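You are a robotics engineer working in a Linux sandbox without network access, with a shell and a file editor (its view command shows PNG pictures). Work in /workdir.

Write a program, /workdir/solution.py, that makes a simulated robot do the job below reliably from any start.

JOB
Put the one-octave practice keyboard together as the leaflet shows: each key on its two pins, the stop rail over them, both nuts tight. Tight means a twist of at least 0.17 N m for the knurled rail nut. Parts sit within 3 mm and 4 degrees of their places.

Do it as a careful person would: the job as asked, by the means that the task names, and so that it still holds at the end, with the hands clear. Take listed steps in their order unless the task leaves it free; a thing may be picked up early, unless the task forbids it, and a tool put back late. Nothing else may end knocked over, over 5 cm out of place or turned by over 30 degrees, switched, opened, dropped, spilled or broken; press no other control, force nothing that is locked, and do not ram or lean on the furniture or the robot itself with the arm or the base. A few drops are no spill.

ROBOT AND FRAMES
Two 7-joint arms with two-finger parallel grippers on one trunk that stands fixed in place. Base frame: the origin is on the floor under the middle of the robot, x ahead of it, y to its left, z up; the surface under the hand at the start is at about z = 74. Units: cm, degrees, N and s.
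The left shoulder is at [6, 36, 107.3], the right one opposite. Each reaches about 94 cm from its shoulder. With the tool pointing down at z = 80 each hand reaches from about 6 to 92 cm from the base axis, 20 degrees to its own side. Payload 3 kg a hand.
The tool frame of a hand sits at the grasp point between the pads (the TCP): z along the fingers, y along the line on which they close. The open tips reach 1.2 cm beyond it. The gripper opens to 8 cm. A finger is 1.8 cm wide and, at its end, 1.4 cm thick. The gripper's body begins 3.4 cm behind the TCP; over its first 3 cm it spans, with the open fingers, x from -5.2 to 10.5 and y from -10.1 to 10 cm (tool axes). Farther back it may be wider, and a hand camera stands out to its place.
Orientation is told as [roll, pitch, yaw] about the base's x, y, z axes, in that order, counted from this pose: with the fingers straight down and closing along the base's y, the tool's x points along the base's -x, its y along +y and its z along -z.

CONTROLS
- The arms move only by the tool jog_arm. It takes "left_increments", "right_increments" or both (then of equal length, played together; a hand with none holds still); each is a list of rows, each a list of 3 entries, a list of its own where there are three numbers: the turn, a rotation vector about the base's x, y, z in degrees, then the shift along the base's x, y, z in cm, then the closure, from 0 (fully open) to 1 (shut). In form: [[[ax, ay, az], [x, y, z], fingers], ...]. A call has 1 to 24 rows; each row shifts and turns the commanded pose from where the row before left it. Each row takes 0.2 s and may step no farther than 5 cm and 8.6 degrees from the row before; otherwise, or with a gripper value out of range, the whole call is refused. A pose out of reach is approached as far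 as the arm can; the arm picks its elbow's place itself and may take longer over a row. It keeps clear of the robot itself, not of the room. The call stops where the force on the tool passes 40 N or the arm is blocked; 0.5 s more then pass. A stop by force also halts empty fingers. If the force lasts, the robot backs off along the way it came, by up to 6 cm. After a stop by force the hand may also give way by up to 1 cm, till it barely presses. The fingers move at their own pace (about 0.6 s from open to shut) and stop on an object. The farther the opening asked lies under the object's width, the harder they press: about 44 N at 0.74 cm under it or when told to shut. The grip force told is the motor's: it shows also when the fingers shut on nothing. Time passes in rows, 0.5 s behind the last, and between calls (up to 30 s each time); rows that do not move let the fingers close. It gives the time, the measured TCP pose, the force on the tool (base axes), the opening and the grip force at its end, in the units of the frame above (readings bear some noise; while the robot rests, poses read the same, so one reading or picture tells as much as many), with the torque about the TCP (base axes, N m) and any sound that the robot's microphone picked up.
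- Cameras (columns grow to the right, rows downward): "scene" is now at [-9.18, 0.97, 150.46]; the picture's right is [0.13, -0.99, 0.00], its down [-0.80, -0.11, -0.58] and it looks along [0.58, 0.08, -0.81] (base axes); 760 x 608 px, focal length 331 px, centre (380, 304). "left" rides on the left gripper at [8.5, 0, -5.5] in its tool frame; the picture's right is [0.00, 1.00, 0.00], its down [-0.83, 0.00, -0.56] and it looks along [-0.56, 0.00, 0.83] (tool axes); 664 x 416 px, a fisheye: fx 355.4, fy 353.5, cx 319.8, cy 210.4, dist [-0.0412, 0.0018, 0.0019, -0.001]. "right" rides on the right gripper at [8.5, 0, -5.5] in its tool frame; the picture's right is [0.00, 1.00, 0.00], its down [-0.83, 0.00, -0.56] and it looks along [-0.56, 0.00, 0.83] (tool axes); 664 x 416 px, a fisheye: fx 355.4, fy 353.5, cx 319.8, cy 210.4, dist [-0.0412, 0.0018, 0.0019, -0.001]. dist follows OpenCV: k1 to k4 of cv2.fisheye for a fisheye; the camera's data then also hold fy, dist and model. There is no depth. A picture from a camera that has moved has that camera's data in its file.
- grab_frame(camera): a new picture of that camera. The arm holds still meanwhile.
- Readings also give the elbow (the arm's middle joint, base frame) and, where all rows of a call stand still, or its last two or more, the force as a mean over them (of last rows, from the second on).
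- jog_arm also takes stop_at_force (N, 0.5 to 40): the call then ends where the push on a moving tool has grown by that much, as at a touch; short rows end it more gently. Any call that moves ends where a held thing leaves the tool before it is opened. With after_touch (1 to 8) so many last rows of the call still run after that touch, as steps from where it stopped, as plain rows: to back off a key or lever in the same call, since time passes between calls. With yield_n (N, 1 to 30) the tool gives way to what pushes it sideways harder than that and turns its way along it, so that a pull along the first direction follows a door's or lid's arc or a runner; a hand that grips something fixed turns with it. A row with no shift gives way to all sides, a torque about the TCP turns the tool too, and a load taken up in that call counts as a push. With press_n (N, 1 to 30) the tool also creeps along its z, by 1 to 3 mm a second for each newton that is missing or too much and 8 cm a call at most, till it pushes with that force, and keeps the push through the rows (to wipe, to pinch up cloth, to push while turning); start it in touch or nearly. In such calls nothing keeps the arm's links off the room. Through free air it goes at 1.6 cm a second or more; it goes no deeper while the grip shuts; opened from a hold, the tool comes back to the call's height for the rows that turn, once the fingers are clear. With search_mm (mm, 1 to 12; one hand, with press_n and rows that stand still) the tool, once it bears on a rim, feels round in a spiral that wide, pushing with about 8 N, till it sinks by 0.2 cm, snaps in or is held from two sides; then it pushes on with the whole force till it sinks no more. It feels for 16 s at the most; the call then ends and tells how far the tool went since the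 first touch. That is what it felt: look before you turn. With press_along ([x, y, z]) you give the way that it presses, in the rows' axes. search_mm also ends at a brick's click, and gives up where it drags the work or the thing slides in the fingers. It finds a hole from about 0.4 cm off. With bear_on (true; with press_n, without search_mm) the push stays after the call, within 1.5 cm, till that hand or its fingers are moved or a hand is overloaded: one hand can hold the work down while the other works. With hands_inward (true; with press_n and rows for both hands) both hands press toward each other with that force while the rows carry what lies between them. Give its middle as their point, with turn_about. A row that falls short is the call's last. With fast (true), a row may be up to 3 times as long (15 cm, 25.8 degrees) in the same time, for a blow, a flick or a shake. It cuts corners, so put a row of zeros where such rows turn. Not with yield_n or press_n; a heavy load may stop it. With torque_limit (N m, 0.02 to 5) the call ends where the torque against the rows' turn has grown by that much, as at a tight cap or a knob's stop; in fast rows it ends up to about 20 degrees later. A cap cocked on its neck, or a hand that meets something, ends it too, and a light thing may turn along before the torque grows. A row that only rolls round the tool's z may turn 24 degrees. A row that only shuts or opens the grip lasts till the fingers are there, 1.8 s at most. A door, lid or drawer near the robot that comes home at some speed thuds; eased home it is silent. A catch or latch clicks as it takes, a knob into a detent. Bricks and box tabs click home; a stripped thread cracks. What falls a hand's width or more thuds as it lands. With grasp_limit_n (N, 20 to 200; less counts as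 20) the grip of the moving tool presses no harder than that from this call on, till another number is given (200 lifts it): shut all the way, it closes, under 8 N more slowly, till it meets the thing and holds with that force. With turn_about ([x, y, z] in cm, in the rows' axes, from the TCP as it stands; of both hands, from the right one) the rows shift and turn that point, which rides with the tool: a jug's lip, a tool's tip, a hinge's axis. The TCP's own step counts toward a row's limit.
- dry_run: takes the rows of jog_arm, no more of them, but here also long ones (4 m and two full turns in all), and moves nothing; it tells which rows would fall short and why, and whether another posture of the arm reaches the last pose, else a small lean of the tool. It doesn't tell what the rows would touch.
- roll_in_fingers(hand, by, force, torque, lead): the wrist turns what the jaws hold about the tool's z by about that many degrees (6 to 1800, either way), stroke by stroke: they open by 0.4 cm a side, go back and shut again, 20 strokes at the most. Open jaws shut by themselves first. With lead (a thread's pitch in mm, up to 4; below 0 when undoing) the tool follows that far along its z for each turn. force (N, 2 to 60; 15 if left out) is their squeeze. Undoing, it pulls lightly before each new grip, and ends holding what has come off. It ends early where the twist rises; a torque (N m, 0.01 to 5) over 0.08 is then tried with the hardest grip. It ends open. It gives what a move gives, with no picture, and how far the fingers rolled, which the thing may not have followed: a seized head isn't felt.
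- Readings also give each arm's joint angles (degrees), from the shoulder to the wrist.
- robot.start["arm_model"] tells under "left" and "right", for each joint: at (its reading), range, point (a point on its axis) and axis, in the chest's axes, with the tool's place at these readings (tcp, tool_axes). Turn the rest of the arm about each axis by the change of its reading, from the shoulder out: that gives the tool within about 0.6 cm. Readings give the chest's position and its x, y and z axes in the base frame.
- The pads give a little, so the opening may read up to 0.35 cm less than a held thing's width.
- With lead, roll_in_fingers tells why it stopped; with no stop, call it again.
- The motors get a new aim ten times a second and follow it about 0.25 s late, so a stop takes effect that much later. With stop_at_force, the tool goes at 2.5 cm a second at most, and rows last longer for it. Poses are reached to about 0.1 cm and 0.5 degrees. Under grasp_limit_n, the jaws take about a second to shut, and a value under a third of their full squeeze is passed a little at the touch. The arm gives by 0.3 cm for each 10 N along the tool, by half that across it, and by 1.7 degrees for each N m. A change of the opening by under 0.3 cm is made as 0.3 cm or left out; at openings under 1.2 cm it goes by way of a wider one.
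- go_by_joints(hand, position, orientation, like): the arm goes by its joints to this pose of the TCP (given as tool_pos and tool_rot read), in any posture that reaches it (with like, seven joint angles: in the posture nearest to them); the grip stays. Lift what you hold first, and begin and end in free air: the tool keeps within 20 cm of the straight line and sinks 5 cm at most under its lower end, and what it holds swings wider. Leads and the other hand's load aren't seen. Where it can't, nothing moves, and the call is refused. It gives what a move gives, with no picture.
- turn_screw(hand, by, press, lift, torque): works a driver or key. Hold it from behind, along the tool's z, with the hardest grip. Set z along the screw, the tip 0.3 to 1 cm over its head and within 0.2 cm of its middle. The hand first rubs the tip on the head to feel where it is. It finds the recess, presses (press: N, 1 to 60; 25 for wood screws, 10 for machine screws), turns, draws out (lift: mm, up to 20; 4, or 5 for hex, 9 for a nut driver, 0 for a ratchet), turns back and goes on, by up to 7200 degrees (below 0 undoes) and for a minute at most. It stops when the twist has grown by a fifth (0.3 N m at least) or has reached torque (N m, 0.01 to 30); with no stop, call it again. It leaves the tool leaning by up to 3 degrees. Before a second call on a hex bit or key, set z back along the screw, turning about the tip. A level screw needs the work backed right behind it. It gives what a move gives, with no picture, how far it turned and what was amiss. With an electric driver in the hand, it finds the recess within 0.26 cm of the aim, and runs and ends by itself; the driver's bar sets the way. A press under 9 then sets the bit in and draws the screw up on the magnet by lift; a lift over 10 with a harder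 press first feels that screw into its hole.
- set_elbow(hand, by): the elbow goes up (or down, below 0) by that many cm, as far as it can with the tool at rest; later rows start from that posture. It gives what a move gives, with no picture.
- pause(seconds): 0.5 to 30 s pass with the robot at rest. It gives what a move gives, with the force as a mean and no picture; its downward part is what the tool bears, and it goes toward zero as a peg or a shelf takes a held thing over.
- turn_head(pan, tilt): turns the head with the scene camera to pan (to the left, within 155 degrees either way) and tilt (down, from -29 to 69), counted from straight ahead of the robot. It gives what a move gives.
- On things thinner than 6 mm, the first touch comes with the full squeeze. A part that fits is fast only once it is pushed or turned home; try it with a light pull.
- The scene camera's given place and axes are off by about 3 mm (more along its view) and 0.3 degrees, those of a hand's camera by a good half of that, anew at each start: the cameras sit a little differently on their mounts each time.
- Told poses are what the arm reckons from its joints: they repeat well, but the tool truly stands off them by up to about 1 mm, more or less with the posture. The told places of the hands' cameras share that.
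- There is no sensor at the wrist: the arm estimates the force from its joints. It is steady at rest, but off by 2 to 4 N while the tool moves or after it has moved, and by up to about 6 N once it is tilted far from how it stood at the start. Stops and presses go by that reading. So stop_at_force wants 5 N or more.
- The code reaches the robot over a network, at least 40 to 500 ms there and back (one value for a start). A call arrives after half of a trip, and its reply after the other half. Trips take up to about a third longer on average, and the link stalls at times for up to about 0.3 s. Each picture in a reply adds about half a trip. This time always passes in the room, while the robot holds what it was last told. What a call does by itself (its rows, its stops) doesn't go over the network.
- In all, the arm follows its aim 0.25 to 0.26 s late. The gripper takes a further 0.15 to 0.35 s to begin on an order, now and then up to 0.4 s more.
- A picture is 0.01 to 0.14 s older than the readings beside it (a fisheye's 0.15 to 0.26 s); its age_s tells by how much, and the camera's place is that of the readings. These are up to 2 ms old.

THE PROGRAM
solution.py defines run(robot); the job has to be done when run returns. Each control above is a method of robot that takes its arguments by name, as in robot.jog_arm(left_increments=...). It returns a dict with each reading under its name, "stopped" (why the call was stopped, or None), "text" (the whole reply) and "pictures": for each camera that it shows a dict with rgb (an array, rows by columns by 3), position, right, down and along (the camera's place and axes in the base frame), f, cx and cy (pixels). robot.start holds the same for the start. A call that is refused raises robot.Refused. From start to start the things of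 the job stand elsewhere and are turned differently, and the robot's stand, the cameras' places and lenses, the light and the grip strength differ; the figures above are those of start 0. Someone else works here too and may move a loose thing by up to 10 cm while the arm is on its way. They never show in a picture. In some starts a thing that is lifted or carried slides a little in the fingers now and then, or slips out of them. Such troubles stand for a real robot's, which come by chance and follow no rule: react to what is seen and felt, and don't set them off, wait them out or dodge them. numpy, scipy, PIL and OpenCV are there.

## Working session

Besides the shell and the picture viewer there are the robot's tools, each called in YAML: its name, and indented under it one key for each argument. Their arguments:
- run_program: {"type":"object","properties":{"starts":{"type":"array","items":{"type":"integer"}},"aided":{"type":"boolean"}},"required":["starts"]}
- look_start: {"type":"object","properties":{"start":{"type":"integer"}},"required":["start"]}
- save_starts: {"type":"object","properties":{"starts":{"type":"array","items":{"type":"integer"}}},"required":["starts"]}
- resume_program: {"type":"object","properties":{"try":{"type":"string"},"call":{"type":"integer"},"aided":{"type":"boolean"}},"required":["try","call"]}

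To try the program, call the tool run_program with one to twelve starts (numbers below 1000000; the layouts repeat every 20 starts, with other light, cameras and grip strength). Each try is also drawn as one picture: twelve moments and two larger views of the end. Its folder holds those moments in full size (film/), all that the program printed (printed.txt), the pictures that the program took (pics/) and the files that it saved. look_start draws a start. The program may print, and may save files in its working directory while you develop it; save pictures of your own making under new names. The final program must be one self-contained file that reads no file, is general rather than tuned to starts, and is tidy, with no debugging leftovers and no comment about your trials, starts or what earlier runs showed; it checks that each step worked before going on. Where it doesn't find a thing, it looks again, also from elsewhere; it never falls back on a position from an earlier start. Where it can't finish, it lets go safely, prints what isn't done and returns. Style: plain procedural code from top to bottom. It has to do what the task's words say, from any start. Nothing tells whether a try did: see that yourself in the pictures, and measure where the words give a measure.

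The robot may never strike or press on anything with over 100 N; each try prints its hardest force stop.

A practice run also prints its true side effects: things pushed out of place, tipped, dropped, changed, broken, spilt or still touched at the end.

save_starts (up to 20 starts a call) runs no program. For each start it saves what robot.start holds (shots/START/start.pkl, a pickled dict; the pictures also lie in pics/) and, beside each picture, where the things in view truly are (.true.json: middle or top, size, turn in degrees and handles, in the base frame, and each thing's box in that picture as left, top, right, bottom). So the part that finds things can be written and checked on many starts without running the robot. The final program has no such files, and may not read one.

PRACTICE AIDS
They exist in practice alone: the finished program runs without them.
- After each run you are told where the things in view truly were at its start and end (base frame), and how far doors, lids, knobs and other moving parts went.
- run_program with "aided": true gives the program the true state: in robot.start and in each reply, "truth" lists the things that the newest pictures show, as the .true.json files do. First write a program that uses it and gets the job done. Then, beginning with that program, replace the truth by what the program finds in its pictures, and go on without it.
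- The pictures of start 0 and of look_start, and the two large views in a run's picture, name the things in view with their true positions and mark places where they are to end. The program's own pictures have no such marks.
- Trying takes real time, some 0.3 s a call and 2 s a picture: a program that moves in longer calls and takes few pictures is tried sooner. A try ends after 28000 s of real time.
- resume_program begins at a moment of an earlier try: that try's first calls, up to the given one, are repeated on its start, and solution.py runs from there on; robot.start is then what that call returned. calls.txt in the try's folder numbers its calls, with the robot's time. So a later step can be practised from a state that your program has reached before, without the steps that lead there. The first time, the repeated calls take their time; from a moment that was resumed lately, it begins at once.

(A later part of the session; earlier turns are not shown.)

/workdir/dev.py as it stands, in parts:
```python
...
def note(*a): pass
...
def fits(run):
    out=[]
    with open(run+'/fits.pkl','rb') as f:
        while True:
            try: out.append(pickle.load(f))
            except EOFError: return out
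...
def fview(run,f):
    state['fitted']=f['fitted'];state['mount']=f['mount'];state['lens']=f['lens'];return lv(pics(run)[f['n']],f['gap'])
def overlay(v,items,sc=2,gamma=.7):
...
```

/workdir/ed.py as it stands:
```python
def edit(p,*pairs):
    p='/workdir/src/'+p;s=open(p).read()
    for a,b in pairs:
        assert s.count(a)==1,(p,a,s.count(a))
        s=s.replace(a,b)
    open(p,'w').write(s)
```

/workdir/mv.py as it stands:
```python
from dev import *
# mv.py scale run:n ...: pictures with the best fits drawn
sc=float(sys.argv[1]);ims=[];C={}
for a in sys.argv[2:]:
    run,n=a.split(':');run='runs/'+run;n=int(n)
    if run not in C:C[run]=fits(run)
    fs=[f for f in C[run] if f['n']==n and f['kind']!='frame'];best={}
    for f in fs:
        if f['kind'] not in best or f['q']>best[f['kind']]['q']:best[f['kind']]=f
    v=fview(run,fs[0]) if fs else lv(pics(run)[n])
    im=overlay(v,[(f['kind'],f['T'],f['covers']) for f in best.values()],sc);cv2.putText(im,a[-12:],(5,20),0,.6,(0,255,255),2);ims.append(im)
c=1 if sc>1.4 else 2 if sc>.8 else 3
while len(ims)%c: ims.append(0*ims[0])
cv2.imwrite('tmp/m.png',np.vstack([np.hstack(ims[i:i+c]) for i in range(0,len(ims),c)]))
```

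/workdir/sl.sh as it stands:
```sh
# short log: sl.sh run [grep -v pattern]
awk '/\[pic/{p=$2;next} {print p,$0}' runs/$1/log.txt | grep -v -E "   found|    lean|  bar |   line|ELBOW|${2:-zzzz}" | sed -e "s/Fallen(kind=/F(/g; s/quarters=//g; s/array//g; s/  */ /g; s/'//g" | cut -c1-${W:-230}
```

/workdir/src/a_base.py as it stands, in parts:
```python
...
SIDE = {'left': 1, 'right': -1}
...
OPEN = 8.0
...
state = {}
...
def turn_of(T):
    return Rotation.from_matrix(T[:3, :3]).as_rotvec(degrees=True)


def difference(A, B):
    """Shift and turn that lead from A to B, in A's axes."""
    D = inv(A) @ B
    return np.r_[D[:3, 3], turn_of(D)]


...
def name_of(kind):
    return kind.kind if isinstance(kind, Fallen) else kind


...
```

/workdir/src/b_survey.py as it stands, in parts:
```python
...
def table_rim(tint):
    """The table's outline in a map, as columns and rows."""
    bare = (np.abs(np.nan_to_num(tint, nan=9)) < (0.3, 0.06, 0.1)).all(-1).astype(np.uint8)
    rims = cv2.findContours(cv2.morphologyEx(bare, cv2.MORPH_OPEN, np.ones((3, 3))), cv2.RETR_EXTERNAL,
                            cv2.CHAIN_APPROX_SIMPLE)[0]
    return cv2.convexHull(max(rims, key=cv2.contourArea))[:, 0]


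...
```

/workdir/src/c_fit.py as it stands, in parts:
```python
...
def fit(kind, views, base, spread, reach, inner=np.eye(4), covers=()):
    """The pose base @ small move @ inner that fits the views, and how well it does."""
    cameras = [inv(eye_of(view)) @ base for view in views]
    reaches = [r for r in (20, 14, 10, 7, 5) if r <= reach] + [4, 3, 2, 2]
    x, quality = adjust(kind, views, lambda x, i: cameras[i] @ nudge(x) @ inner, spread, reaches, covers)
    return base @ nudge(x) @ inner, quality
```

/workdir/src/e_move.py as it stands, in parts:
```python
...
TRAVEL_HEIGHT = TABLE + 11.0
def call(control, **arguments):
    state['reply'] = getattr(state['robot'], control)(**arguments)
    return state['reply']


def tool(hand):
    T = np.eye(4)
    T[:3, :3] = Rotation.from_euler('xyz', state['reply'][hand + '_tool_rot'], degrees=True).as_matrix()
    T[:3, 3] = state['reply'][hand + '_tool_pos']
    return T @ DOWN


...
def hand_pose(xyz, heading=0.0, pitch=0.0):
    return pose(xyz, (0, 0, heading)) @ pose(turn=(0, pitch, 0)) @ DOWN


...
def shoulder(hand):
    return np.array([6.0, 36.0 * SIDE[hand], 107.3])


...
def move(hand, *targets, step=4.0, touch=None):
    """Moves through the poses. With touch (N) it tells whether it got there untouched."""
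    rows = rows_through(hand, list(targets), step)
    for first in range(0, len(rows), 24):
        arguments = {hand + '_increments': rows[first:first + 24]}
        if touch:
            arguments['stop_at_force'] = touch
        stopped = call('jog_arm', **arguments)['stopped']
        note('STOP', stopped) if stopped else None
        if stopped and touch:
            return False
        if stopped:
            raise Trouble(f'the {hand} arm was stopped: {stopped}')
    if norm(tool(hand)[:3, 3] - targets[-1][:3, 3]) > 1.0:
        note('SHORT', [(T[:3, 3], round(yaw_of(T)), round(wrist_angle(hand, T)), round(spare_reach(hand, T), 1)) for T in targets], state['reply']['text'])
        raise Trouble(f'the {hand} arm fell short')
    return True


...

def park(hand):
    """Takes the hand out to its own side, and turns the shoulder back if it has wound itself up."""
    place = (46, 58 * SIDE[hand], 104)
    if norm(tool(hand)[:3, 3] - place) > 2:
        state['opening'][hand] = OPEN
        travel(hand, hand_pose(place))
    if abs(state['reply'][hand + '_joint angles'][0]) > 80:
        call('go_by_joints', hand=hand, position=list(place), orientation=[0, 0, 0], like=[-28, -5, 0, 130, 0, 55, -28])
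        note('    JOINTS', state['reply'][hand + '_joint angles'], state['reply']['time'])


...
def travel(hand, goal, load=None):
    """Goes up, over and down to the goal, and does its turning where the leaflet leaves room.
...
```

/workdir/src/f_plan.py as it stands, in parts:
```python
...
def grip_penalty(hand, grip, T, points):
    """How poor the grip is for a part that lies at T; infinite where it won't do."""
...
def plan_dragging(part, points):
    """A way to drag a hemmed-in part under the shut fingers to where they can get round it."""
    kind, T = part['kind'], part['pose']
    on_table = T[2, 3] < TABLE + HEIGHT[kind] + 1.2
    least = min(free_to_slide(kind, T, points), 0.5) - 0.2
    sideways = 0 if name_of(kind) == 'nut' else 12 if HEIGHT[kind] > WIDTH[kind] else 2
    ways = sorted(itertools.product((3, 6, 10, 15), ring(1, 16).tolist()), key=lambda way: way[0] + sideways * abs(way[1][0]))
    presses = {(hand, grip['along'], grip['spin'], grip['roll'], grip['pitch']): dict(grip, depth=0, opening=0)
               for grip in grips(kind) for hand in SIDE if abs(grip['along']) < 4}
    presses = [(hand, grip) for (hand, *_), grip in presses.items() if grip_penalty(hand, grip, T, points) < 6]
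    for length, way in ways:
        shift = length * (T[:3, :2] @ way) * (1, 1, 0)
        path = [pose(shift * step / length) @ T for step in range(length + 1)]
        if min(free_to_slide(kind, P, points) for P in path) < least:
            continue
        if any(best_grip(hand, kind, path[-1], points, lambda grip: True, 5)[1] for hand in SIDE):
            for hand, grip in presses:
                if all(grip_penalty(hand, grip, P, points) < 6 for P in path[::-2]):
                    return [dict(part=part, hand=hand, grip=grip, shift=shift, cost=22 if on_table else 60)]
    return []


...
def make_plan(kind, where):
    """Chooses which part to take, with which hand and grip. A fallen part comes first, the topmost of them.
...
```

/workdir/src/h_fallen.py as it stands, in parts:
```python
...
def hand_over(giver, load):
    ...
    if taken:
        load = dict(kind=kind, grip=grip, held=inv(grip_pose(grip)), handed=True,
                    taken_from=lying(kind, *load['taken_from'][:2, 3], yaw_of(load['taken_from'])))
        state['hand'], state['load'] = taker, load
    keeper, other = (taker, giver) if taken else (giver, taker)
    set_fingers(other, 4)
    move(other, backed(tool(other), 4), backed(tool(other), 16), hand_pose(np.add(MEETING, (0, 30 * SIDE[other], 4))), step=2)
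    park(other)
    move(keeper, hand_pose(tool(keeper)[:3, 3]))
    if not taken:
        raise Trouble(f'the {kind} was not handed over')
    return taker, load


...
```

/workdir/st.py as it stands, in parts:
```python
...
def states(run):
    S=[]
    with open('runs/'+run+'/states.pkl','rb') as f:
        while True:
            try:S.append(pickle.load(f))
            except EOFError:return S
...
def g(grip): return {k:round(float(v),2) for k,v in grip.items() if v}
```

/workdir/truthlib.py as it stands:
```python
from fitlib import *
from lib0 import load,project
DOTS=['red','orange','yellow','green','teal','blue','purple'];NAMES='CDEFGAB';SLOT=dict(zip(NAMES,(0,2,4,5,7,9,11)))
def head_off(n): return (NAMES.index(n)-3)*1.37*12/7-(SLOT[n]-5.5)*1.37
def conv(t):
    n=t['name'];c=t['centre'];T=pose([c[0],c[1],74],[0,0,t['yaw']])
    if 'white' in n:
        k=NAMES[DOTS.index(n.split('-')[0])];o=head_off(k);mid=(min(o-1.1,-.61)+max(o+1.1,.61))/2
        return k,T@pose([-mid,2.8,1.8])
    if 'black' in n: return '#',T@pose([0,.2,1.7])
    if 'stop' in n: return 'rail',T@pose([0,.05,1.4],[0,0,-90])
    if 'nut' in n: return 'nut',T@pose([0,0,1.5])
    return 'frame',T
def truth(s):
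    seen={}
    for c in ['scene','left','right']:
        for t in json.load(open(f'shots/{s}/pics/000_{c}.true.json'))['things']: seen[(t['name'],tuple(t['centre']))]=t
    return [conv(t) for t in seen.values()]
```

```bash
cd /workdir && python - <<'E'
from ed import edit
edit('b_survey.py',
('''    """The table's outline in a map, as columns and rows."""
''','''    """The table's outline in a map, as columns and rows. Things on it may cut its bare top into pieces."""
'''),
('''    return cv2.convexHull(max(rims, key=cv2.contourArea))[:, 0]
''','''    largest = max(map(cv2.contourArea, rims))
    return cv2.convexHull(np.vstack([rim for rim in rims if cv2.contourArea(rim) > 0.12 * largest]))[:, 0]
'''))
edit('f_plan.py',
('''    presses = {(hand, grip['along'], grip['spin'], grip['roll'], grip['pitch']): dict(grip, depth=0, opening=0)
               for grip in grips(kind) for hand in SIDE if abs(grip['along']) < 4}
    presses = [(hand, grip) for (hand, *_), grip in presses.items() if grip_penalty(hand, grip, T, points) < 6]
''','''    presses = [dict(along=along, spin=spin, roll=roll, pitch=pitch, depth=0, opening=0)
               for lean in (0, 10, -10, 20, -20, 30, -30) for roll, pitch in ((0, lean), (lean, 0))
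               for along in ((0,) if name_of(kind) == 'nut' else (0, -1.5, 2, 4, 6)) for spin in (90, -90, 0, 180)]
    presses = [(hand, grip) for grip in presses for hand in SIDE if grip_penalty(hand, grip, T, points) < 6]
'''),
("itertools.product((3, 6, 10, 15), ring","itertools.product((3, 6, 10, 15), ring"))
edit('e_move.py',
('''    if norm(tool(hand)[:3, 3] - targets[-1][:3, 3]) > 1.0:
''','''    if norm(difference(tool(hand), targets[-1]) / (1, 1, 1, 8, 8, 8)) > 1.0:
'''),
('''def park(hand):
    """Takes the hand out to its own side, and turns the shoulder back if it has wound itself up."""
    place = (46, 58 * SIDE[hand], 104)
    if norm(tool(hand)[:3, 3] - place) > 2:
        state['opening'][hand] = OPEN
        travel(hand, hand_pose(place))
    if abs(state['reply'][hand + '_joint angles'][0]) > 80:
        call('go_by_joints', hand=hand, position=list(place), orientation=[0, 0, 0], like=[-28, -5, 0, 130, 0, 55, -28])
        note('    JOINTS', state['reply'][hand + '_joint angles'], state['reply']['time'])
''','''def wound_up(hand):
    return abs(state['reply'][hand + '_joint angles'][0]) > 80


def unwind(hand, y):
    """Goes by the joints to a plain posture, with the tool pointing down from high above the table."""
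    turn = SIDE[hand] * np.degrees(np.arctan2(shoulder(hand)[1] - y, 40))
    call('go_by_joints', hand=hand, position=[46, y, 104], orientation=[0, 0, 0], like=[turn, -5, 0, 130, 0, 55, turn])
    note('    JOINTS', state['reply'][hand + '_joint angles'], state['reply']['time'])


def park(hand):
    """Takes the hand out to its own side, and turns the shoulder back if it has wound itself up."""
    place = (46, 58 * SIDE[hand], 104)
    if norm(tool(hand)[:3, 3] - place) > 2 and not (wound_up(hand) and tool(hand)[2, 3] > TRAVEL_HEIGHT + 8):
        state['opening'][hand] = OPEN
        travel(hand, hand_pose(place))
    if wound_up(hand):
        unwind(hand, place[1])
'''))
edit('h_fallen.py',
('''    move(keeper, hand_pose(tool(keeper)[:3, 3]))
''','''    unwind(keeper, 20 * SIDE[keeper])
'''))
E
grep -h "JOINTS" runs/030*/log.txt | head -4; python - <<'E'
from st import *
s=states('030_start31')[-2];state.update(s);t=time.time()
p=make_plan('A',9);print(p['hand'],g(p['grip']),p.get('shift'),p['cost'],time.time()-t)
E
for r in 33:'rail is not' 34:'frame is not' 38:'nut is not' 30:'has been moved'; do echo "== $r"; W=130 X=zzz bash sl.sh 030_start${r%%:*} "held q|along \[| gap|survey|STOCK|TRUE|STOP" | grep -B6 -A1 "${r#*:}" | head -22; done
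```

```text
    JOINTS [-29.6, -13.4, 0.8, 138.3, 0.2, 55.3, -29.0] 155.1
left {'along': 4.0, 'spin': 180.0, 'pitch': 10.0} [ 9.93 -1.16  0.  ] 22 10.349214792251587
== 33:rail is not
256] frame q0.46 [ 0.34 -0.27 0.04 -0.01 0.02 0.49]
256] frame wide q0.96 [ 0.39 -0.58 0.07 -0.01 0.03 -0.23]
263] lies [(F(rail, 0), 0.95)]
263] lie F(rail, 0) [51.03 -8.94 75.23] -90 [-0.02 0. 1. ]
263] rail 0 right {along: 4.0, spin: -90.0, depth: 0.95, opening: 2.78} False None 1496.4
264] close rail q0.50 [ 0.02 -0.03 -0.01 0.01 -0. -0.02]
264] TROUBLE the rail is not where it was 1504.4
272] frame q0.54 [ 0.36 -0.48 0.06 0. 0.03 -0.03]
272] frame wide q0.86 [ 0.38 -0.59 0.07 -0. 0.03 -0.23]
279] lies [(F(rail, 0), 0.94)]
279] lie F(rail, 0) [51.04 -8.96 75.32] -90 [-0.03 0. 1. ]
279] rail 0 right {along: 6.0, spin: -90.0, depth: 0.95, opening: 2.78, cost: 2.0} False None 1564.2
280] close rail q0.53 [-0.02 -0.01 -0.01 0.01 0. 0.01]
280] TROUBLE the rail is not where it was 1581.2
288] frame q0.60 [ 0.33 -0.47 0.06 -0.01 0.03 0.06]
== 34:frame is not
197] frame q1.00 [ 0.12 -0.03 -0.07 -0.01 0.05 -0.14]
197] seat q0.42 [-0.05 0. -0.04 0.13 0. -0.14]
198] frame q0.96 [ 0.03 0.02 -0.02 -0.03 0.03 0.09]
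198] seat q0.42 [-0.03 0.27 0.65 -0.02 0.27 0.39]
216] frame q0.10 [-0.04 0.09 0. -0. 0. 0.11]
216] frame wide q0.27 [-0.31 1.25 0. -0. 0. -0.14]
216] TROUBLE the frame is not where it was 972.3
224] frame q0.05 [ 0.03 -0.12 0.08 -0.01 0.02 2.18]
--
251] grip {along: 4.0, spin: -90.0, roll: -6.0, depth: 0.75, opening: 2.82, cost: 4.6}
252] close rail q1.00 [ 0.13 -0.04 0.03 0. 0. 0.24]
252] at [ 0.03 0. -0.02 0.1 -0.11 -0.06]
253] TROUBLE the right arm was stopped: test drop 1145.2
254] frame q0.50 [-0.11 -0.01 0.06 -0.01 0.03 0.06]
254] frame wide q0.46 [-0.14 0.09 0.03 -0.01 0.04 0.24]
254] TROUBLE the frame is not where it was 1146.8
255] frame q0.96 [-0.04 0.08 0.06 -0.01 0.04 0.28]
== 38:nut is not
230] frame q0.94 [ 0.5 -0.37 -0.07 -0. 0.02 -0.22]
230] frame wide q0.95 [ 0.53 -0.39 -0.06 -0.01 0.03 -0.2 ]
237] lies [(F(nut, 0), 0.79), (F(nut, 2), 0.78), (F(nut, 2), 0.21), (F(nut, 2), 0.2)]
237] lie F(nut, 0) [ 71.07 -27.27 75.5 ] 0 [ 0. -0. 1.]
237] nut -1 right {spin: 60.0, depth: 0.95, opening: 3.6} False None 1150.2
238] close nut q0.50 [-0.12 -0.29 -0.01 -0. 0. -0. ]
238] TROUBLE the nut is not where it was 1161.1
246] frame q0.93 [ 0.51 -0.34 -0.06 -0.01 0.02 -0.26]
== 30:has been moved
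70] lies [(F(black, 2), 0.76)]
70] lie F(black, 1) [63.34 -4.86 80.54] -95 [-0.68 -0.07 0.73]
70] F(black, 1) 1 left {along: -2.0, spin: 90.0, roll: -36.0, depth: 0.75, opening: 3.64, cost: 16.4} True None 287.1
71] close F(black, 1) q0.65 [-0.08 0.03 0.01 -0.18 -1.9 0.34]
71] grip {along: -2.0, spin: 90.0, roll: -36.0, depth: 0.95, opening: 3.64, cost: 14.8}
72] close F(black, 1) q0.11 [ 0.01 0.04 0.03 -0.03 -0.41 -0.01]
72] TROUBLE the F(black, 1) has been moved 332.1
90] frame q0.91 [ 0.12 0.02 0.02 -0.01 -0.03 1.36]
```

```bash
cd /workdir && W=130 X=zzz bash sl.sh 030_start34 "held q|along \[| gap|STOCK|TRUE|STOP" | awk '/^19[5-9]|^2[0-3]/' | head -24; python mv.py .75 030_start33:264 030_start34:198 030_start34:254 030_start38:238 030_start30:71 030_start30:72
```

```text
23] survey [D, F, E, A, G, C, B, black, black, black, black, black, rail, nut, nut] True True
23] frame q0.35 [-0.02 -0.06 0.03 -0.01 0. -1.28]
23] frame wide q0.87 [ 0.71 -0.12 0.12 -0.01 0.04 -5.36]
23] C 0 left {along: 3.5, spin: 90.0, depth: 0.95, opening: 2.22} False None 79.6
195] TROUBLE the left arm was stopped: test drop 907.5
196] frame q0.85 [ 0.03 0.03 -0. -0.02 -0.01 -0.24]
196] seat q0.30 [-0.29 -0.07 0.21 -0.06 -0.07 0.13]
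197] frame q1.00 [ 0.12 -0.03 -0.07 -0.01 0.05 -0.14]
197] seat q0.42 [-0.05 0. -0.04 0.13 0. -0.14]
198] frame q0.96 [ 0.03 0.02 -0.02 -0.03 0.03 0.09]
198] seat q0.42 [-0.03 0.27 0.65 -0.02 0.27 0.39]
206] survey [nut, nut] True True
216] survey [rail, nut, nut] True True
216] frame q0.10 [-0.04 0.09 0. -0. 0. 0.11]
216] frame wide q0.27 [-0.31 1.25 0. -0. 0. -0.14]
216] TROUBLE the frame is not where it was 972.3
224] survey [rail, nut, nut] True True
224] frame q0.05 [ 0.03 -0.12 0.08 -0.01 0.02 2.18]
224] frame wide q0.94 [-0.04 1.43 0.1 -0. 0.02 2.55]
231] lies [(F(rail, 0), 0.87), (F(rail, -1), 0.55), (F(rail, 1), 0.21), (F(rail, -1), 0.0)]
231] lie F(rail, 0) [54.48 20.17 80.62] -173 [-0. 0. 1.]
231] F(rail, 0) 0 left {along: 9.0, spin: 90.0, pitch: 15.0, depth: 0.75, opening: 3.38, cost: 7.85} True None 1024.3
232] close F(rail, 0) q0.96 [ 0.02 -0.06 -0. -0.04 -0.04 0. ]
232] grip {along: 9.0, spin: 90.0, pitch: 15.0, depth: 0.75, opening: 3.38, cost: 7.85}
```

View /workdir/tmp/m.png

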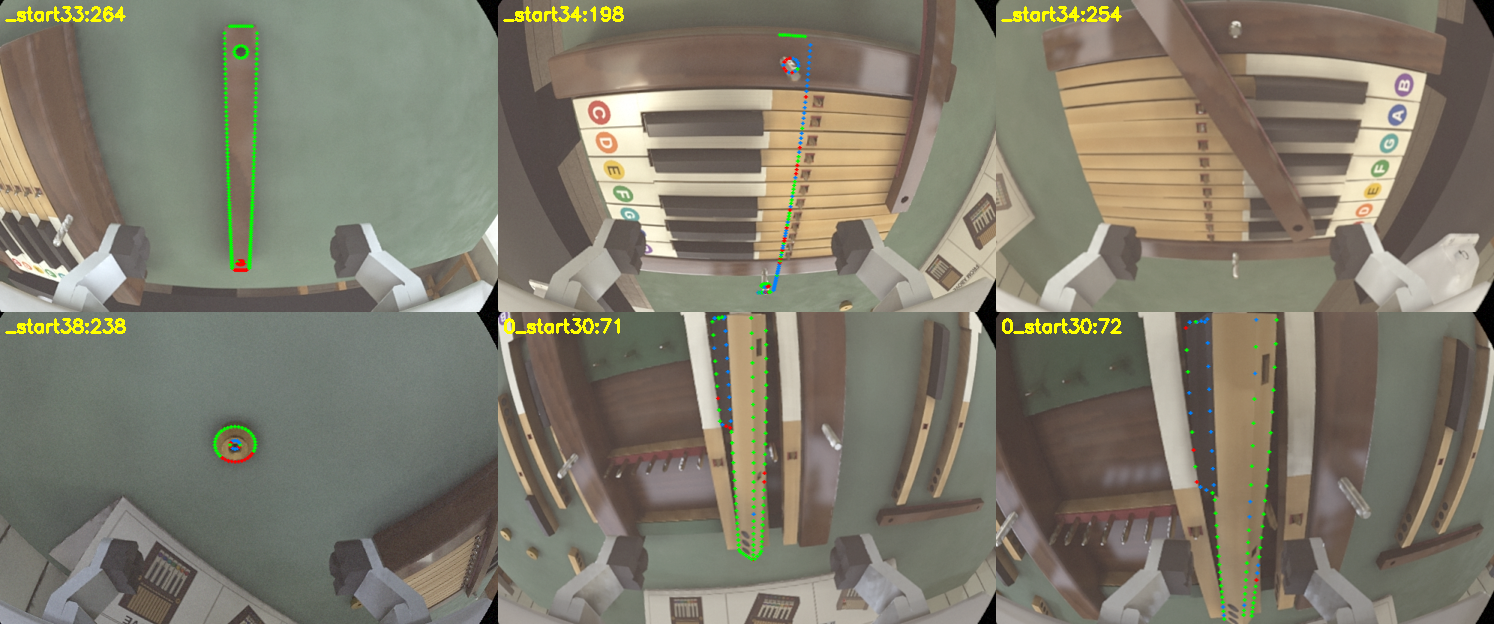

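```bash
cd /workdir && for k in nut rail black "[A-G]"; do echo -n "$k: "; grep -hE "^  close $k q" runs/02[268]*/log.txt runs/030*/log.txt | awk '{print substr($3,2)}' | sort -n | awk '{a[NR]=$1} END{for(i=1;i<=26;i++)printf "%s ",a[i]; print "n",NR}'; done; python - <<'E'
from dev import *
run='runs/030_start33';f=[f for f in fits(run) if f['n']==264 and f['kind']=='rail'][0];v=fview(run,f)
print(f['mount']['right'][:3,3],turn_of(f['mount']['right']))
for sp in ((.7,.7,.03,.05,.05,2.5),(.7,.7,.3,1,1,2.5)):
    T,q=fit('rail',[v],f['T'],sp,10);print(q,difference(f['T'],T))
a=overlay(v,[('rail',f['T'],[])],4);b=overlay(v,[],4)
cv2.imwrite('tmp/m.png',np.hstack([a[1250:1550,1130:1430],b[1250:1550,1130:1430],a[60:360,1130:1430],b[60:360,1130:1430]]))
E
```

```text
nut: 0.00 0.00 0.00 0.00 0.50 0.67 0.71 0.71 0.88 0.92 0.92 0.92 0.96 0.96 0.96 0.96 0.96 1.00 1.00 1.00 1.00 1.00 1.00 1.00 1.00 1.00 n 186
rail: 0.00 0.21 0.42 0.50 0.50 0.53 0.53 0.55 0.61 0.61 0.61 0.69 0.71 0.71 0.74 0.79 0.79 0.79 0.79 0.79 0.82 0.84 0.87 0.87 0.89 0.89 n 116
black: 0.00 0.00 0.00 0.00 0.00 0.00 0.00 0.00 0.00 0.00 0.00 0.00 0.00 0.00 0.00 0.19 0.67 0.67 0.67 0.67 0.67 0.67 0.67 0.72 0.76 0.76 n 492
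[A-G]: 0.00 0.00 0.00 0.00 0.00 0.00 0.00 0.00 0.04 0.04 0.09 0.25 0.50 0.50 0.50 0.50 0.54 0.61 0.64 0.67 0.67 0.71 0.75 0.75 0.75 0.75 n 637
[ 0.02 -0.02 -0.22] [-0.02 -0.    0.17]
0.5526315789473685 [-0.   -0.   -0.01  0.01 -0.   -0.  ]
1.0 [-0.    0.02 -0.    0.87  0.01 -0.  ]
```

View /workdir/tmp/m.png

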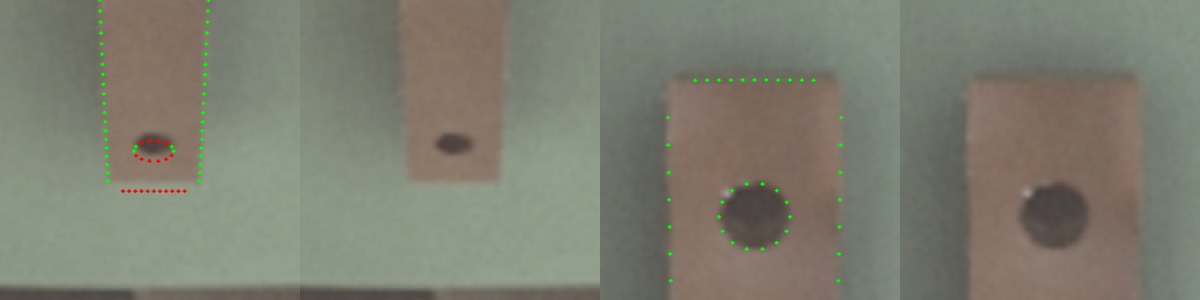

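```bash
cd /workdir && cat > t25.py <<'E'
from dev import *
R=[]
for run in sorted(glob.glob('runs/030_*'))+sorted(glob.glob('runs/026_*')):
    F=[f for f in fits(run) if tuple(f['spread'])==(0.7,0.7,0.03,0.05,0.05,2.5) and f['reach'] in(14,10)]
    best={}
    for f in F:
        k=(f['n'],f['kind'])
        if k not in best or f['q']>best[k]['q']: best[k]=f
    for f in best.values():
        if f['q']<.8:
            v=fview(run,f);T,q=fit(f['kind'],[v],f['base'],(.7,.7,.05,.3,.05,2.5),f['reach'],covers=f['covers'])
            d=difference(f['T'],T)
            if max(q,f['q'])>.3: print(run[5:8],run[-2:],f['n'],f['kind'],'%.2f>%.2f'%(f['q'],q),'%.2f %.2f'%(np.hypot(*d[:2]),d[3]),end=' | ')
E
python t25.py
```

```text
030 30 282 nut 0.67>0.67 0.02 -0.03 | 030 30 299 nut 0.71>0.71 0.01 -0.01 | 030 32 26 D 0.75>1.00 0.00 -0.19 | 030 32 27 D 0.64>1.00 0.01 -0.31 | 030 32 148 D 0.67>0.95 0.00 -0.24 | 030 32 290 B 0.61>0.86 0.00 -0.29 | 030 33 44 D 0.75>1.00 0.00 -0.31 | 030 33 57 black 0.76>1.00 0.00 -0.25 | 030 33 58 black 0.76>1.00 0.00 -0.37 | 030 33 123 F 0.75>1.00 0.00 -0.29 | 030 33 167 black 0.79>1.00 0.00 -0.23 | 030 33 168 black 0.67>1.00 0.00 -0.30 | 030 33 264 rail 0.50>1.00 0.01 0.52 | 030 33 280 rail 0.53>1.00 0.02 0.48 | 030 33 296 rail 0.71>1.00 0.02 -0.35 | 030 34 193 rail 0.71>1.00 0.00 0.39 | 030 34 318 rail 0.61>1.00 0.02 0.50 | 030 36 258 B 0.79>1.00 0.00 -0.28 | 030 36 336 rail 0.79>0.83 0.00 0.36 | 030 38 27 D 0.79>1.00 0.00 -0.28 | 030 38 48 black 0.79>1.00 0.01 -0.29 | 030 38 163 black 0.67>1.00 0.00 -0.24 | 030 38 170 rail 0.42>0.53 0.01 -0.01 | 030 38 179 rail 0.69>0.74 0.05 -0.33 | 030 38 238 nut 0.50>0.58 0.00 -0.03 | 030 39 15 C 0.75>1.00 0.00 -0.29 | 030 39 123 black 0.76>1.00 0.00 -0.35 | 026 36 15 C 0.75>1.00 0.00 -0.30 | 026 36 55 F 0.79>1.00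 0.00 -0.29 | 026 38 160 black 0.67>1.00 0.00 -0.25 | 026 38 166 rail 0.53>0.97 0.00 -0.43 | 026 38 175 rail 0.74>0.95 0.00 -0.38 | 026 38 176 rail 0.79>0.84 0.01 0.15 | 026 42 58 F 0.75>1.00 0.00 -0.32 | 026 42 86 black 0.76>1.00 0.00 -0.34 | 026 42 106 rail 0.61>1.00 0.01 -0.48 | 026 44 27 D 0.75>0.89 0.06 -0.00 | 026 44 41 black 0.76>1.00 0.00 -0.33 | 026 44 62 G 0.79>1.00 0.00 -0.31 | 026 44 76 B 0.75>1.00 0.00 -0.29 | 026 44 90 black 0.67>1.00 0.00 0.20 | 026 44 97 black 0.67>1.00 0.00 -0.28 | 026 44 103 rail 0.61>1.00 0.01 -0.45 | 026 45 109 black 0.79>1.00 0.00 -0.25 | 026 47 107 black 0.76>1.00 0.00 -0.35 | 026 50 25 C 0.75>1.00 0.01 -0.29 | 026 50 43 E 0.75>1.00 0.00 -0.15 | 026 50 79 A 0.75>1.00 0.01 -0.28 | 026 50 86 B 0.71>1.00 0.00 -0.23 | 026 51 86 black 0.76>1.00 0.01 -0.33 | 026 51 93 black 0.76>1.00 0.00 -0.37 | 026 59 36 D 0.75>1.00 0.00 -0.30 | 026 59 85 B 0.75>1.00 0.00 -0.24 | 
```

```bash
cd /workdir && ls && wc -l src/*.py && cat mk.py && cat src/a_base.py src/b_survey.py
```

```text
crop.py
dev.py
dr.py
ed.py
explore_head.py
fitframe.py
fitlib.py
lg.py
lib0.py
mapv.py
mk.py
mkdrop.py
mkres.py
mont.py
mv.py
ov.py
pics
res.py
res2.py
res3.py
runs
s2.sh
sa.py
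sa2.py
shots
sl.sh
solution.py
src
st.py
start0
t1.py
t10.py
t11.py
t12.py
t13.py
t14.py
t15.py
t16.py
t17.py
t18.py
t19.py
t2.py
t20.py
t21.py
t22.py
t23.py
t24.py
t25.py
t3.py
t4.py
t5.py
t6.py
t7.py
t8.py
t9.py
tmp
truth_all.txt
truthlib.py
  206 src/a_base.py
  137 src/b_survey.py
  216 src/c_fit.py
   86 src/d_locate.py
  267 src/e_move.py
  190 src/f_plan.py
  359 src/g_steps.py
  313 src/h_fallen.py
  133 src/i_job.py
 1907 total
import sys,glob
fs=sorted(glob.glob('/workdir/src/[a-y]_*.py'))+sys.argv[1:]
open('/workdir/solution.py','w').write(''.join(open(f).read() for f in fs))
"""Assembles the one-octave practice keyboard: twelve keys, the stop rail and two nuts.

The hand cameras find the parts on the table and fit their outlines. Each part is picked up,
measured again in the fingers, lined up with the frame in one picture, lowered and checked.
Lengths are in cm, angles in degrees, poses are 4 x 4 matrices.
"""
import collections
import functools
import itertools

import cv2
import numpy as np
from numpy.linalg import inv, norm
from scipy.ndimage import gaussian_filter, gaussian_filter1d, map_coordinates, maximum_filter
from scipy.optimize import linear_sum_assignment
from scipy.spatial.transform import Rotation

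# ---------------------------------------------------------------- the robot

TABLE = 74.0
SIDE = {'left': 1, 'right': -1}
DOWN = np.diag([-1.0, 1.0, -1.0, 1.0])
TIP = 1.2
OPEN = 8.0

# ---------------------------------------------------------------- the kit
# Frame axes: x to the treble, y to the back, z up from the table.
# A part's origin lies on its top face; a key's is at its balance hole, with y towards the tail.

PITCH = 1.37
BALANCE_Y = 3.11
KEY_BED = 3.3
CHEEK_TOP = 5.2
STUD_X, STUD_Y, STUD_TOP = 9.9, 1.0, 8.05
THREAD_MM = 1.0
KNURL = 0.7
TWIST, LEAST_TWIST = 0.3, 0.21
WHITE_SLOTS = {'C': 0, 'D': 2, 'E': 4, 'F': 5, 'G': 7, 'A': 9, 'B': 11}
DOT_TINTS = {'C': (0.68, 0.11), 'D': (0.5, -0.15), 'E': (0.27, -0.7), 'F': (-0.1, -0.13),
             'G': (-0.35, 0.13), 'A': (0.0, 0.6), 'B': (0.3, 0.55)}
HEIGHT = {'white': 1.8, 'black': 1.8, 'rail': 1.4, 'nut': 1.5, 'frame': 0.0, 'leaflet': 0.0,
          **{name: 1.8 for name in WHITE_SLOTS}}
WIDTH = {'black': 1.22, 'rail': 1.78, 'nut': 2.6, **{name: 1.22 for name in WHITE_SLOTS}}

# The kind of a part that has fallen also tells by how many quarter turns about its y axis it lies over.
# Its origin then lies on whichever face is up.
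Fallen = collections.namedtuple('Fallen', 'kind quarters')
for fallen in [Fallen(kind, quarters) for kind in WIDTH for quarters in (0, 1, -1, 2)]:
    WIDTH[fallen], HEIGHT[fallen] = (WIDTH[fallen.kind], HEIGHT[fallen.kind])[::-1 if fallen.quarters % 2 else 1]

state = {}


class Trouble(Exception):
    """A step did not go as planned and has to be taken again."""


# ---------------------------------------------------------------- geometry

def pose(xyz=(0, 0, 0), turn=(0, 0, 0)):
    T = np.eye(4)
    T[:3, :3] = Rotation.from_rotvec(turn, degrees=True).as_matrix()
    T[:3, 3] = xyz
    return T


def nudge(step):
    return pose(step[:3], step[3:6])


def apply(T, points):
    return np.asarray(points, float) @ T[:3, :3].T + T[:3, 3]


def turn_of(T):
    return Rotation.from_matrix(T[:3, :3]).as_rotvec(degrees=True)


def difference(A, B):
    """Shift and turn that lead from A to B, in A's axes."""
    D = inv(A) @ B
    return np.r_[D[:3, 3], turn_of(D)]


def wrap(angle):
    return (angle + 180) % 360 - 180


def yaw_of(T):
    """How far the pose is turned about the vertical."""
    return np.degrees(np.arctan2(T[1, 0] - T[0, 1], T[0, 0] + T[1, 1]))


def lying(kind, x, y, yaw):
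    return pose((x, y, TABLE + HEIGHT[kind]), (0, 0, yaw))


def name_of(kind):
    return kind.kind if isinstance(kind, Fallen) else kind


def rolled(fallen):
    """From a fallen part's own axes to those that it lies in."""
    return pose((0, 0, -HEIGHT[fallen] / 2), (0, 90 * fallen.quarters, 0)) @ pose((0, 0, HEIGHT[fallen.kind] / 2))


def head_offset(name):
    """How far the middle of a white key's wide head lies to the treble side of its lever."""
    return (list(WHITE_SLOTS).index(name) - 3) * PITCH * 12 / 7 - (WHITE_SLOTS[name] - 5.5) * PITCH


def corners_of(boxes):
    return np.array([corner for low, high in boxes for corner in itertools.product(*zip(low, high))])


def within(points, polygon, margin):
    """Which points lie inside a convex polygon by at least the margin."""
    corners = cv2.convexHull(np.float32(polygon))[:, 0]
    sides = np.roll(corners, -1, 0) - corners
    return (((points[:, None] - corners) * sides[:, ::-1] * (-1, 1)).sum(2) >= margin * norm(sides, axis=1)).all(1)


def crosses(eye, points, boxes):
    """Which of the lines of sight from the eye to the points pass through a box."""
    d = points - eye
    d = np.where(np.abs(d) < 1e-9, 1e-9, d)
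    hidden = np.zeros(len(points), bool)
    for low, high in boxes:
        a, b = (np.array(low) - eye) / d, (np.array(high) - eye) / d
        enter, leave = np.minimum(a, b).max(1), np.maximum(a, b).min(1)
        hidden |= (enter < leave) & (enter < 1) & (leave > 0)
    return hidden


# ---------------------------------------------------------------- pictures

def camera_pose(picture):
    T = np.eye(4)
    u, _, vt = np.linalg.svd(np.column_stack([picture['right'], picture['down'], picture['along']]))
    T[:3, :3] = u @ vt
    T[:3, 3] = picture['position']
    return T


def tints(rgb):
    """Log brightness, redness and blueness."""
    log = np.log(rgb + 4)
    return np.stack([log[..., 1], log[..., 0] - log[..., 1], log[..., 2] - log[..., 1]], -1)


def bare_tint(rgb):
    """The tint of the green table in a picture."""
    tint = tints(rgb[::4, ::4]).reshape(-1, 3)
    tint = tint[tint[:, 0] >= np.percentile(tint[:, 0], 10)]
    return np.median(tint[tint[:, 1] <= np.percentile(tint[:, 1], 15)], axis=0)


def make_view(picture, hand, gap):
    rgb = np.asarray(picture['rgb'], np.float32)
    r, g, b = rgb[..., 0], rgb[..., 1], rgb[..., 2]
    return dict(picture, rgb=rgb, told=camera_pose(picture), hand=hand, gap=gap, load=[], bare=bare_tint(rgb),
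                channels=np.dstack([(r + 2 * g + b) / 4, 2.5 * (r - g), 1.2 * (b - g)]))


def eye_of(view):
    """The camera's true pose: the told one, corrected for how it sits on its mount."""
    return view['told'] @ state['mount'][view['hand']]


def pixels(view, points):
    """Where points in the camera's axes appear in its fisheye picture."""
    x, y, z = points[..., 0], points[..., 1], points[..., 2]
    r = np.hypot(x, y) + 1e-12
    t = np.arctan2(r, z)
    k, t2 = view['dist'], t * t
    s = t * (1 + t2 * (k[0] + t2 * (k[1] + t2 * (k[2] + t2 * k[3])))) / r
    return np.stack([view['cx'] + view['f'] * s * x, view['cy'] + view['fy'] * s * y], -1)


def in_sight(view, points):
    """Which points in the camera's axes lie inside the picture and not behind the gripper."""
    uv = pixels(view, points)
    height, width = view['rgb'].shape[:2]
    inside = ((uv[:, 0] > 8) & (uv[:, 0] < width - 9) & (uv[:, 1] > 6) & (uv[:, 1] < height - 7)
              & (norm(uv - (view['cx'], view['cy']), axis=1) < view['f']))
    boxes = [((-2.6, -10.5, -10), (2.6, 10.5, -3.1))]
    for side in (1, -1):
        for x, near, far, top, end in ((1.15, -0.05, 1.7, -1.0, 1.45), (1.3, 0.3, 2.3, -1.8, -0.5),
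                                       (1.3, 0.9, 3.0, -3.4, -1.3)):
            ys = sorted((side * (view['gap'] / 2 + near), side * (view['gap'] / 2 + far)))
            boxes.append(((-x, ys[0], top), (x, ys[1], end)))
    lens = state['lens'][view['hand']]
    inside[inside] = ~crosses(lens[:3, 3], apply(lens, points[inside]), boxes)
    return inside


def sample(image, uv):
    flat = np.asarray(uv, np.float32).reshape(-1, uv.shape[-2], 2)
    values = cv2.remap(image, flat, None, cv2.INTER_LINEAR, borderMode=cv2.BORDER_REPLICATE)
    return values.reshape(uv.shape[:-1] + (-1,))


def tints_at(view, points):
    """The tints at points in the camera's axes, relative to the bare table's."""
    return tints(sample(view['rgb'], pixels(view, points))) - view['bare']


# ---------------------------------------------------------------- finding things on the table

MAP_ORIGIN = np.array([20.0, -78.0])
MAP_SHAPE = (270, 468)
MAP_SCALE = 3
LEVELS = (0.0, 1.7, 2.9, 5.2)


def ramp(value, zero, one):
    return np.clip((value - zero) / (one - zero), 0, 1)


def table_tint(tint, weight):
    """The green table's own tint around each cell of one picture's map."""
    middle = tint[weight > 0.25 * weight.max()]
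    typical = np.median(middle[middle[:, 1] < np.percentile(middle[:, 1], 30)], axis=0)
    bare = (weight > 0) & (np.abs(tint - typical) < (0.45, 0.07, 0.12)).all(-1)
    bare = bare.astype(np.float32)[..., None]
    share = cv2.GaussianBlur(bare, (0, 0), 6 * MAP_SCALE)[..., None]
    return (cv2.GaussianBlur(tint * bare, (0, 0), 6 * MAP_SCALE) + 0.02 * typical) / (share + 0.02)


def map_table(views):
    """Maps of the table from above, one for each level, in tints relative to the bare table."""
    cells = MAP_ORIGIN + np.indices(MAP_SHAPE).reshape(2, -1).T / MAP_SCALE
    sums = {level: np.zeros(MAP_SHAPE + (4,), np.float32) for level in LEVELS}
    for view in views:
        eye, picture = eye_of(view), tints(view['rgb'])
        view['table'] = None
        for level in LEVELS:
            points = apply(inv(eye), np.c_[cells, np.full(len(cells), TABLE + level)])
            weight = in_sight(view, points) * ((eye[2, 3] - TABLE) / norm(points, axis=1)) ** 12
            weight = weight.reshape(MAP_SHAPE)
            tint = sample(picture, pixels(view, points).reshape(MAP_SHAPE + (2,)))
            if view['table'] is None:
                view['table'] = table_tint(tint, weight)
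            sums[level] += weight[..., None] * np.dstack([tint - view['table'], np.ones(MAP_SHAPE)])
    return {level: np.where(s[..., 3:] > 2e-3, s[..., :3] / (s[..., 3:] + 1e-12), np.nan)
            for level, s in sums.items()}


def table_rim(tint):
    """The table's outline in a map, as columns and rows. Things on it may cut its bare top into pieces."""
    bare = (np.abs(np.nan_to_num(tint, nan=9)) < (0.3, 0.06, 0.1)).all(-1).astype(np.uint8)
    rims = cv2.findContours(cv2.morphologyEx(bare, cv2.MORPH_OPEN, np.ones((3, 3))), cv2.RETR_EXTERNAL,
                            cv2.CHAIN_APPROX_SIMPLE)[0]
    largest = max(map(cv2.contourArea, rims))
    return cv2.convexHull(np.vstack([rim for rim in rims if cv2.contourArea(rim) > 0.12 * largest]))[:, 0]


def classify(maps, rim):
    """For each material and level, how much each cell looks like it."""
    classes, top = {}, cv2.fillConvexPoly(np.zeros(MAP_SHAPE, np.uint8), rim, 1)
    for level, tint in maps.items():
        light, red, blue = tint[..., 0], tint[..., 1], tint[..., 2]
        green = ramp(red, 0.13, 0.06) * ramp(light, 0.4, 0.25)
        white = ramp(light, 0.3, 0.5) * ramp(blue, -0.1, -0.02)
        yellow = ramp(light, -0.05, 0.15) * ramp(red, 0.12, 0.2) * ramp(blue, -0.04, -0.12)
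        brown = ramp(red, 0.08, 0.16) * (1 - yellow) * ramp(light, 0.6, 0.4) * top
        dark = ramp(red, 0.04, 0.12) * ramp(light, 0.1, -0.15) * top
        pale = ramp(light, 0.0, 0.2) * ramp(red, 0.02, 0.07) * ramp(red, 0.26, 0.19)
        brass = ramp(red, 0.08, 0.16) * ramp(blue, -0.18, -0.28)
        for name, share in dict(green=green, white=white, yellow=yellow, brown=brown, dark=dark,
                                pale=pale, brass=brass).items():
            classes[name, level] = np.nan_to_num(share).astype(np.float32)
            classes['not ' + name, level] = 1 - classes[name, level]
    return classes


def spots(xs, ys):
    return np.array(list(itertools.product(xs, ys)), float)


def ring(radius, count):
    angles = np.arange(count) * 2 * np.pi / count
    return radius * np.c_[np.cos(angles), np.sin(angles)]


def template(kind):
    """Groups of spots on and around a thing, each with the material and level to be seen there."""
    span = np.linspace
    lever = [('yellow', 1.7, spots((-0.25, 0.25), span(1, 9.6, 7))),
             ('yellow', 1.7, spots((0,), (-2.2, -1.2))),
             ('not yellow', 1.7, spots((-0.25, 0.25), (10.8, 11.3))),
             ('not yellow', 1.7, spots((-1.2, 1.2), span(-2, 9.6, 5)))]
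    if state['fitted']:
        inside = [('white', 5.2, spots((-7.5,), (-8, -5, -2))), ('yellow', 5.2, spots((-7.5,), (2, 5, 8, 11)))]
    else:
        inside = [('green', 1.7, spots(span(-6, 6, 5), (-10.8, -9, -7, -5))),
                  ('brown', 1.7, spots(span(-6, 6, 5), (-3.2, -0.5, 6, 9)))]
    return {
        'white': lever + [('white', 1.7, spots((-0.25, 0.25), span(-3.5, -11.5, 6))),
                          ('not white', 1.7, spots((-1.2, 1.2), span(-3.5, -9.5, 4)))],
        'black': lever + [('dark', 2.9, spots((-0.2, 0.2), span(-4, -9.6, 5))),
                          ('not yellow', 2.9, spots((0,), (-3.8, -4.4)))],
        'rail': [('brown', 1.7, spots((-0.4, 0.4), span(-10.8, 10.8, 9))),
                 ('brown', 1.7, spots((0,), (-10.8, 10.8))),
                 ('green', 0.0, spots((-1.9, 1.9), span(-10, 10, 7))),
                 ('not brown', 1.7, spots((-0.4, 0.4), (-12.3, 12.3)))],
        'nut': [('brass', 1.7, ring(0.8, 10)), ('not brass', 1.7, ring(1.9, 12)),
                ('not yellow', 1.7, ring(1.9, 12))],
        'frame': [('brown', 5.2, spots((-10.7, -9.1), span(-13.2, 13.2, 8))),
                  ('brown', 5.2, spots((9.1, 10.7), span(-13.2, 13.2, 8))),
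                  ('not brown', 5.2, spots((-10, 10), (-15.8, -16.8, 15.8, 16.8))),
                  ('not brown', 5.2, spots((-15, -13.2, 13.2, 15), span(-12, 12, 7)))] + inside,
        'leaflet': [('pale', 0.0, spots(span(-19.5, 19.5, 21), (0.5, 1.0))),
                    ('green', 0.0, spots(span(-19.5, 19.5, 14), (-0.7,))),
                    ('pale', 2.9, spots(span(-19.5, 19.5, 21), (1.7,))),
                    ('pale', 1.7, spots((-20, 20), (1.0,))),
                    ('not pale', 1.7, spots((-22, 22), (0.6,)))]}[kind]


def best_matches(classes, kind, anchors, count, apart):
    """The best places (score, x, y, yaw) for a thing, tried at the anchor cells in all turns."""
    cells, groups = np.argwhere(anchors), template(kind)
    best, best_yaw = np.zeros(len(cells)), np.zeros(len(cells))
    turns = {'nut': [0], 'rail': range(0, 180, 2), 'leaflet': range(-130, -49)}.get(kind, range(0, 360, 2))
    padded = {(name, level): np.pad(classes[name, level], 80) for name, level, _ in groups}
    width = MAP_SHAPE[1] + 160
    index = (cells + 80) @ (width, 1)
    for yaw in turns:
        turn = pose(turn=(0, 0, yaw))[:2, :2]
        live, score = np.arange(len(cells)), np.ones(len(cells))
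        for name, level, where in groups:
            offsets = np.rint(where @ turn.T * MAP_SCALE).astype(int) @ (width, 1)
            score = score * (0.15 + 0.85 * padded[name, level].take(index[live, None] + offsets).mean(1))
            better = score > np.maximum(best[live], 0.15)
            live, score = live[better], score[better]
        best[live], best_yaw[live] = score, yaw
    matches, places = [], MAP_ORIGIN + cells / MAP_SCALE
    while len(matches) < count and best.any():
        i = best.argmax()
        matches.append((best[i], *places[i], best_yaw[i]))
        best[norm(places - places[i], axis=1) < apart] = 0
    return matches
```

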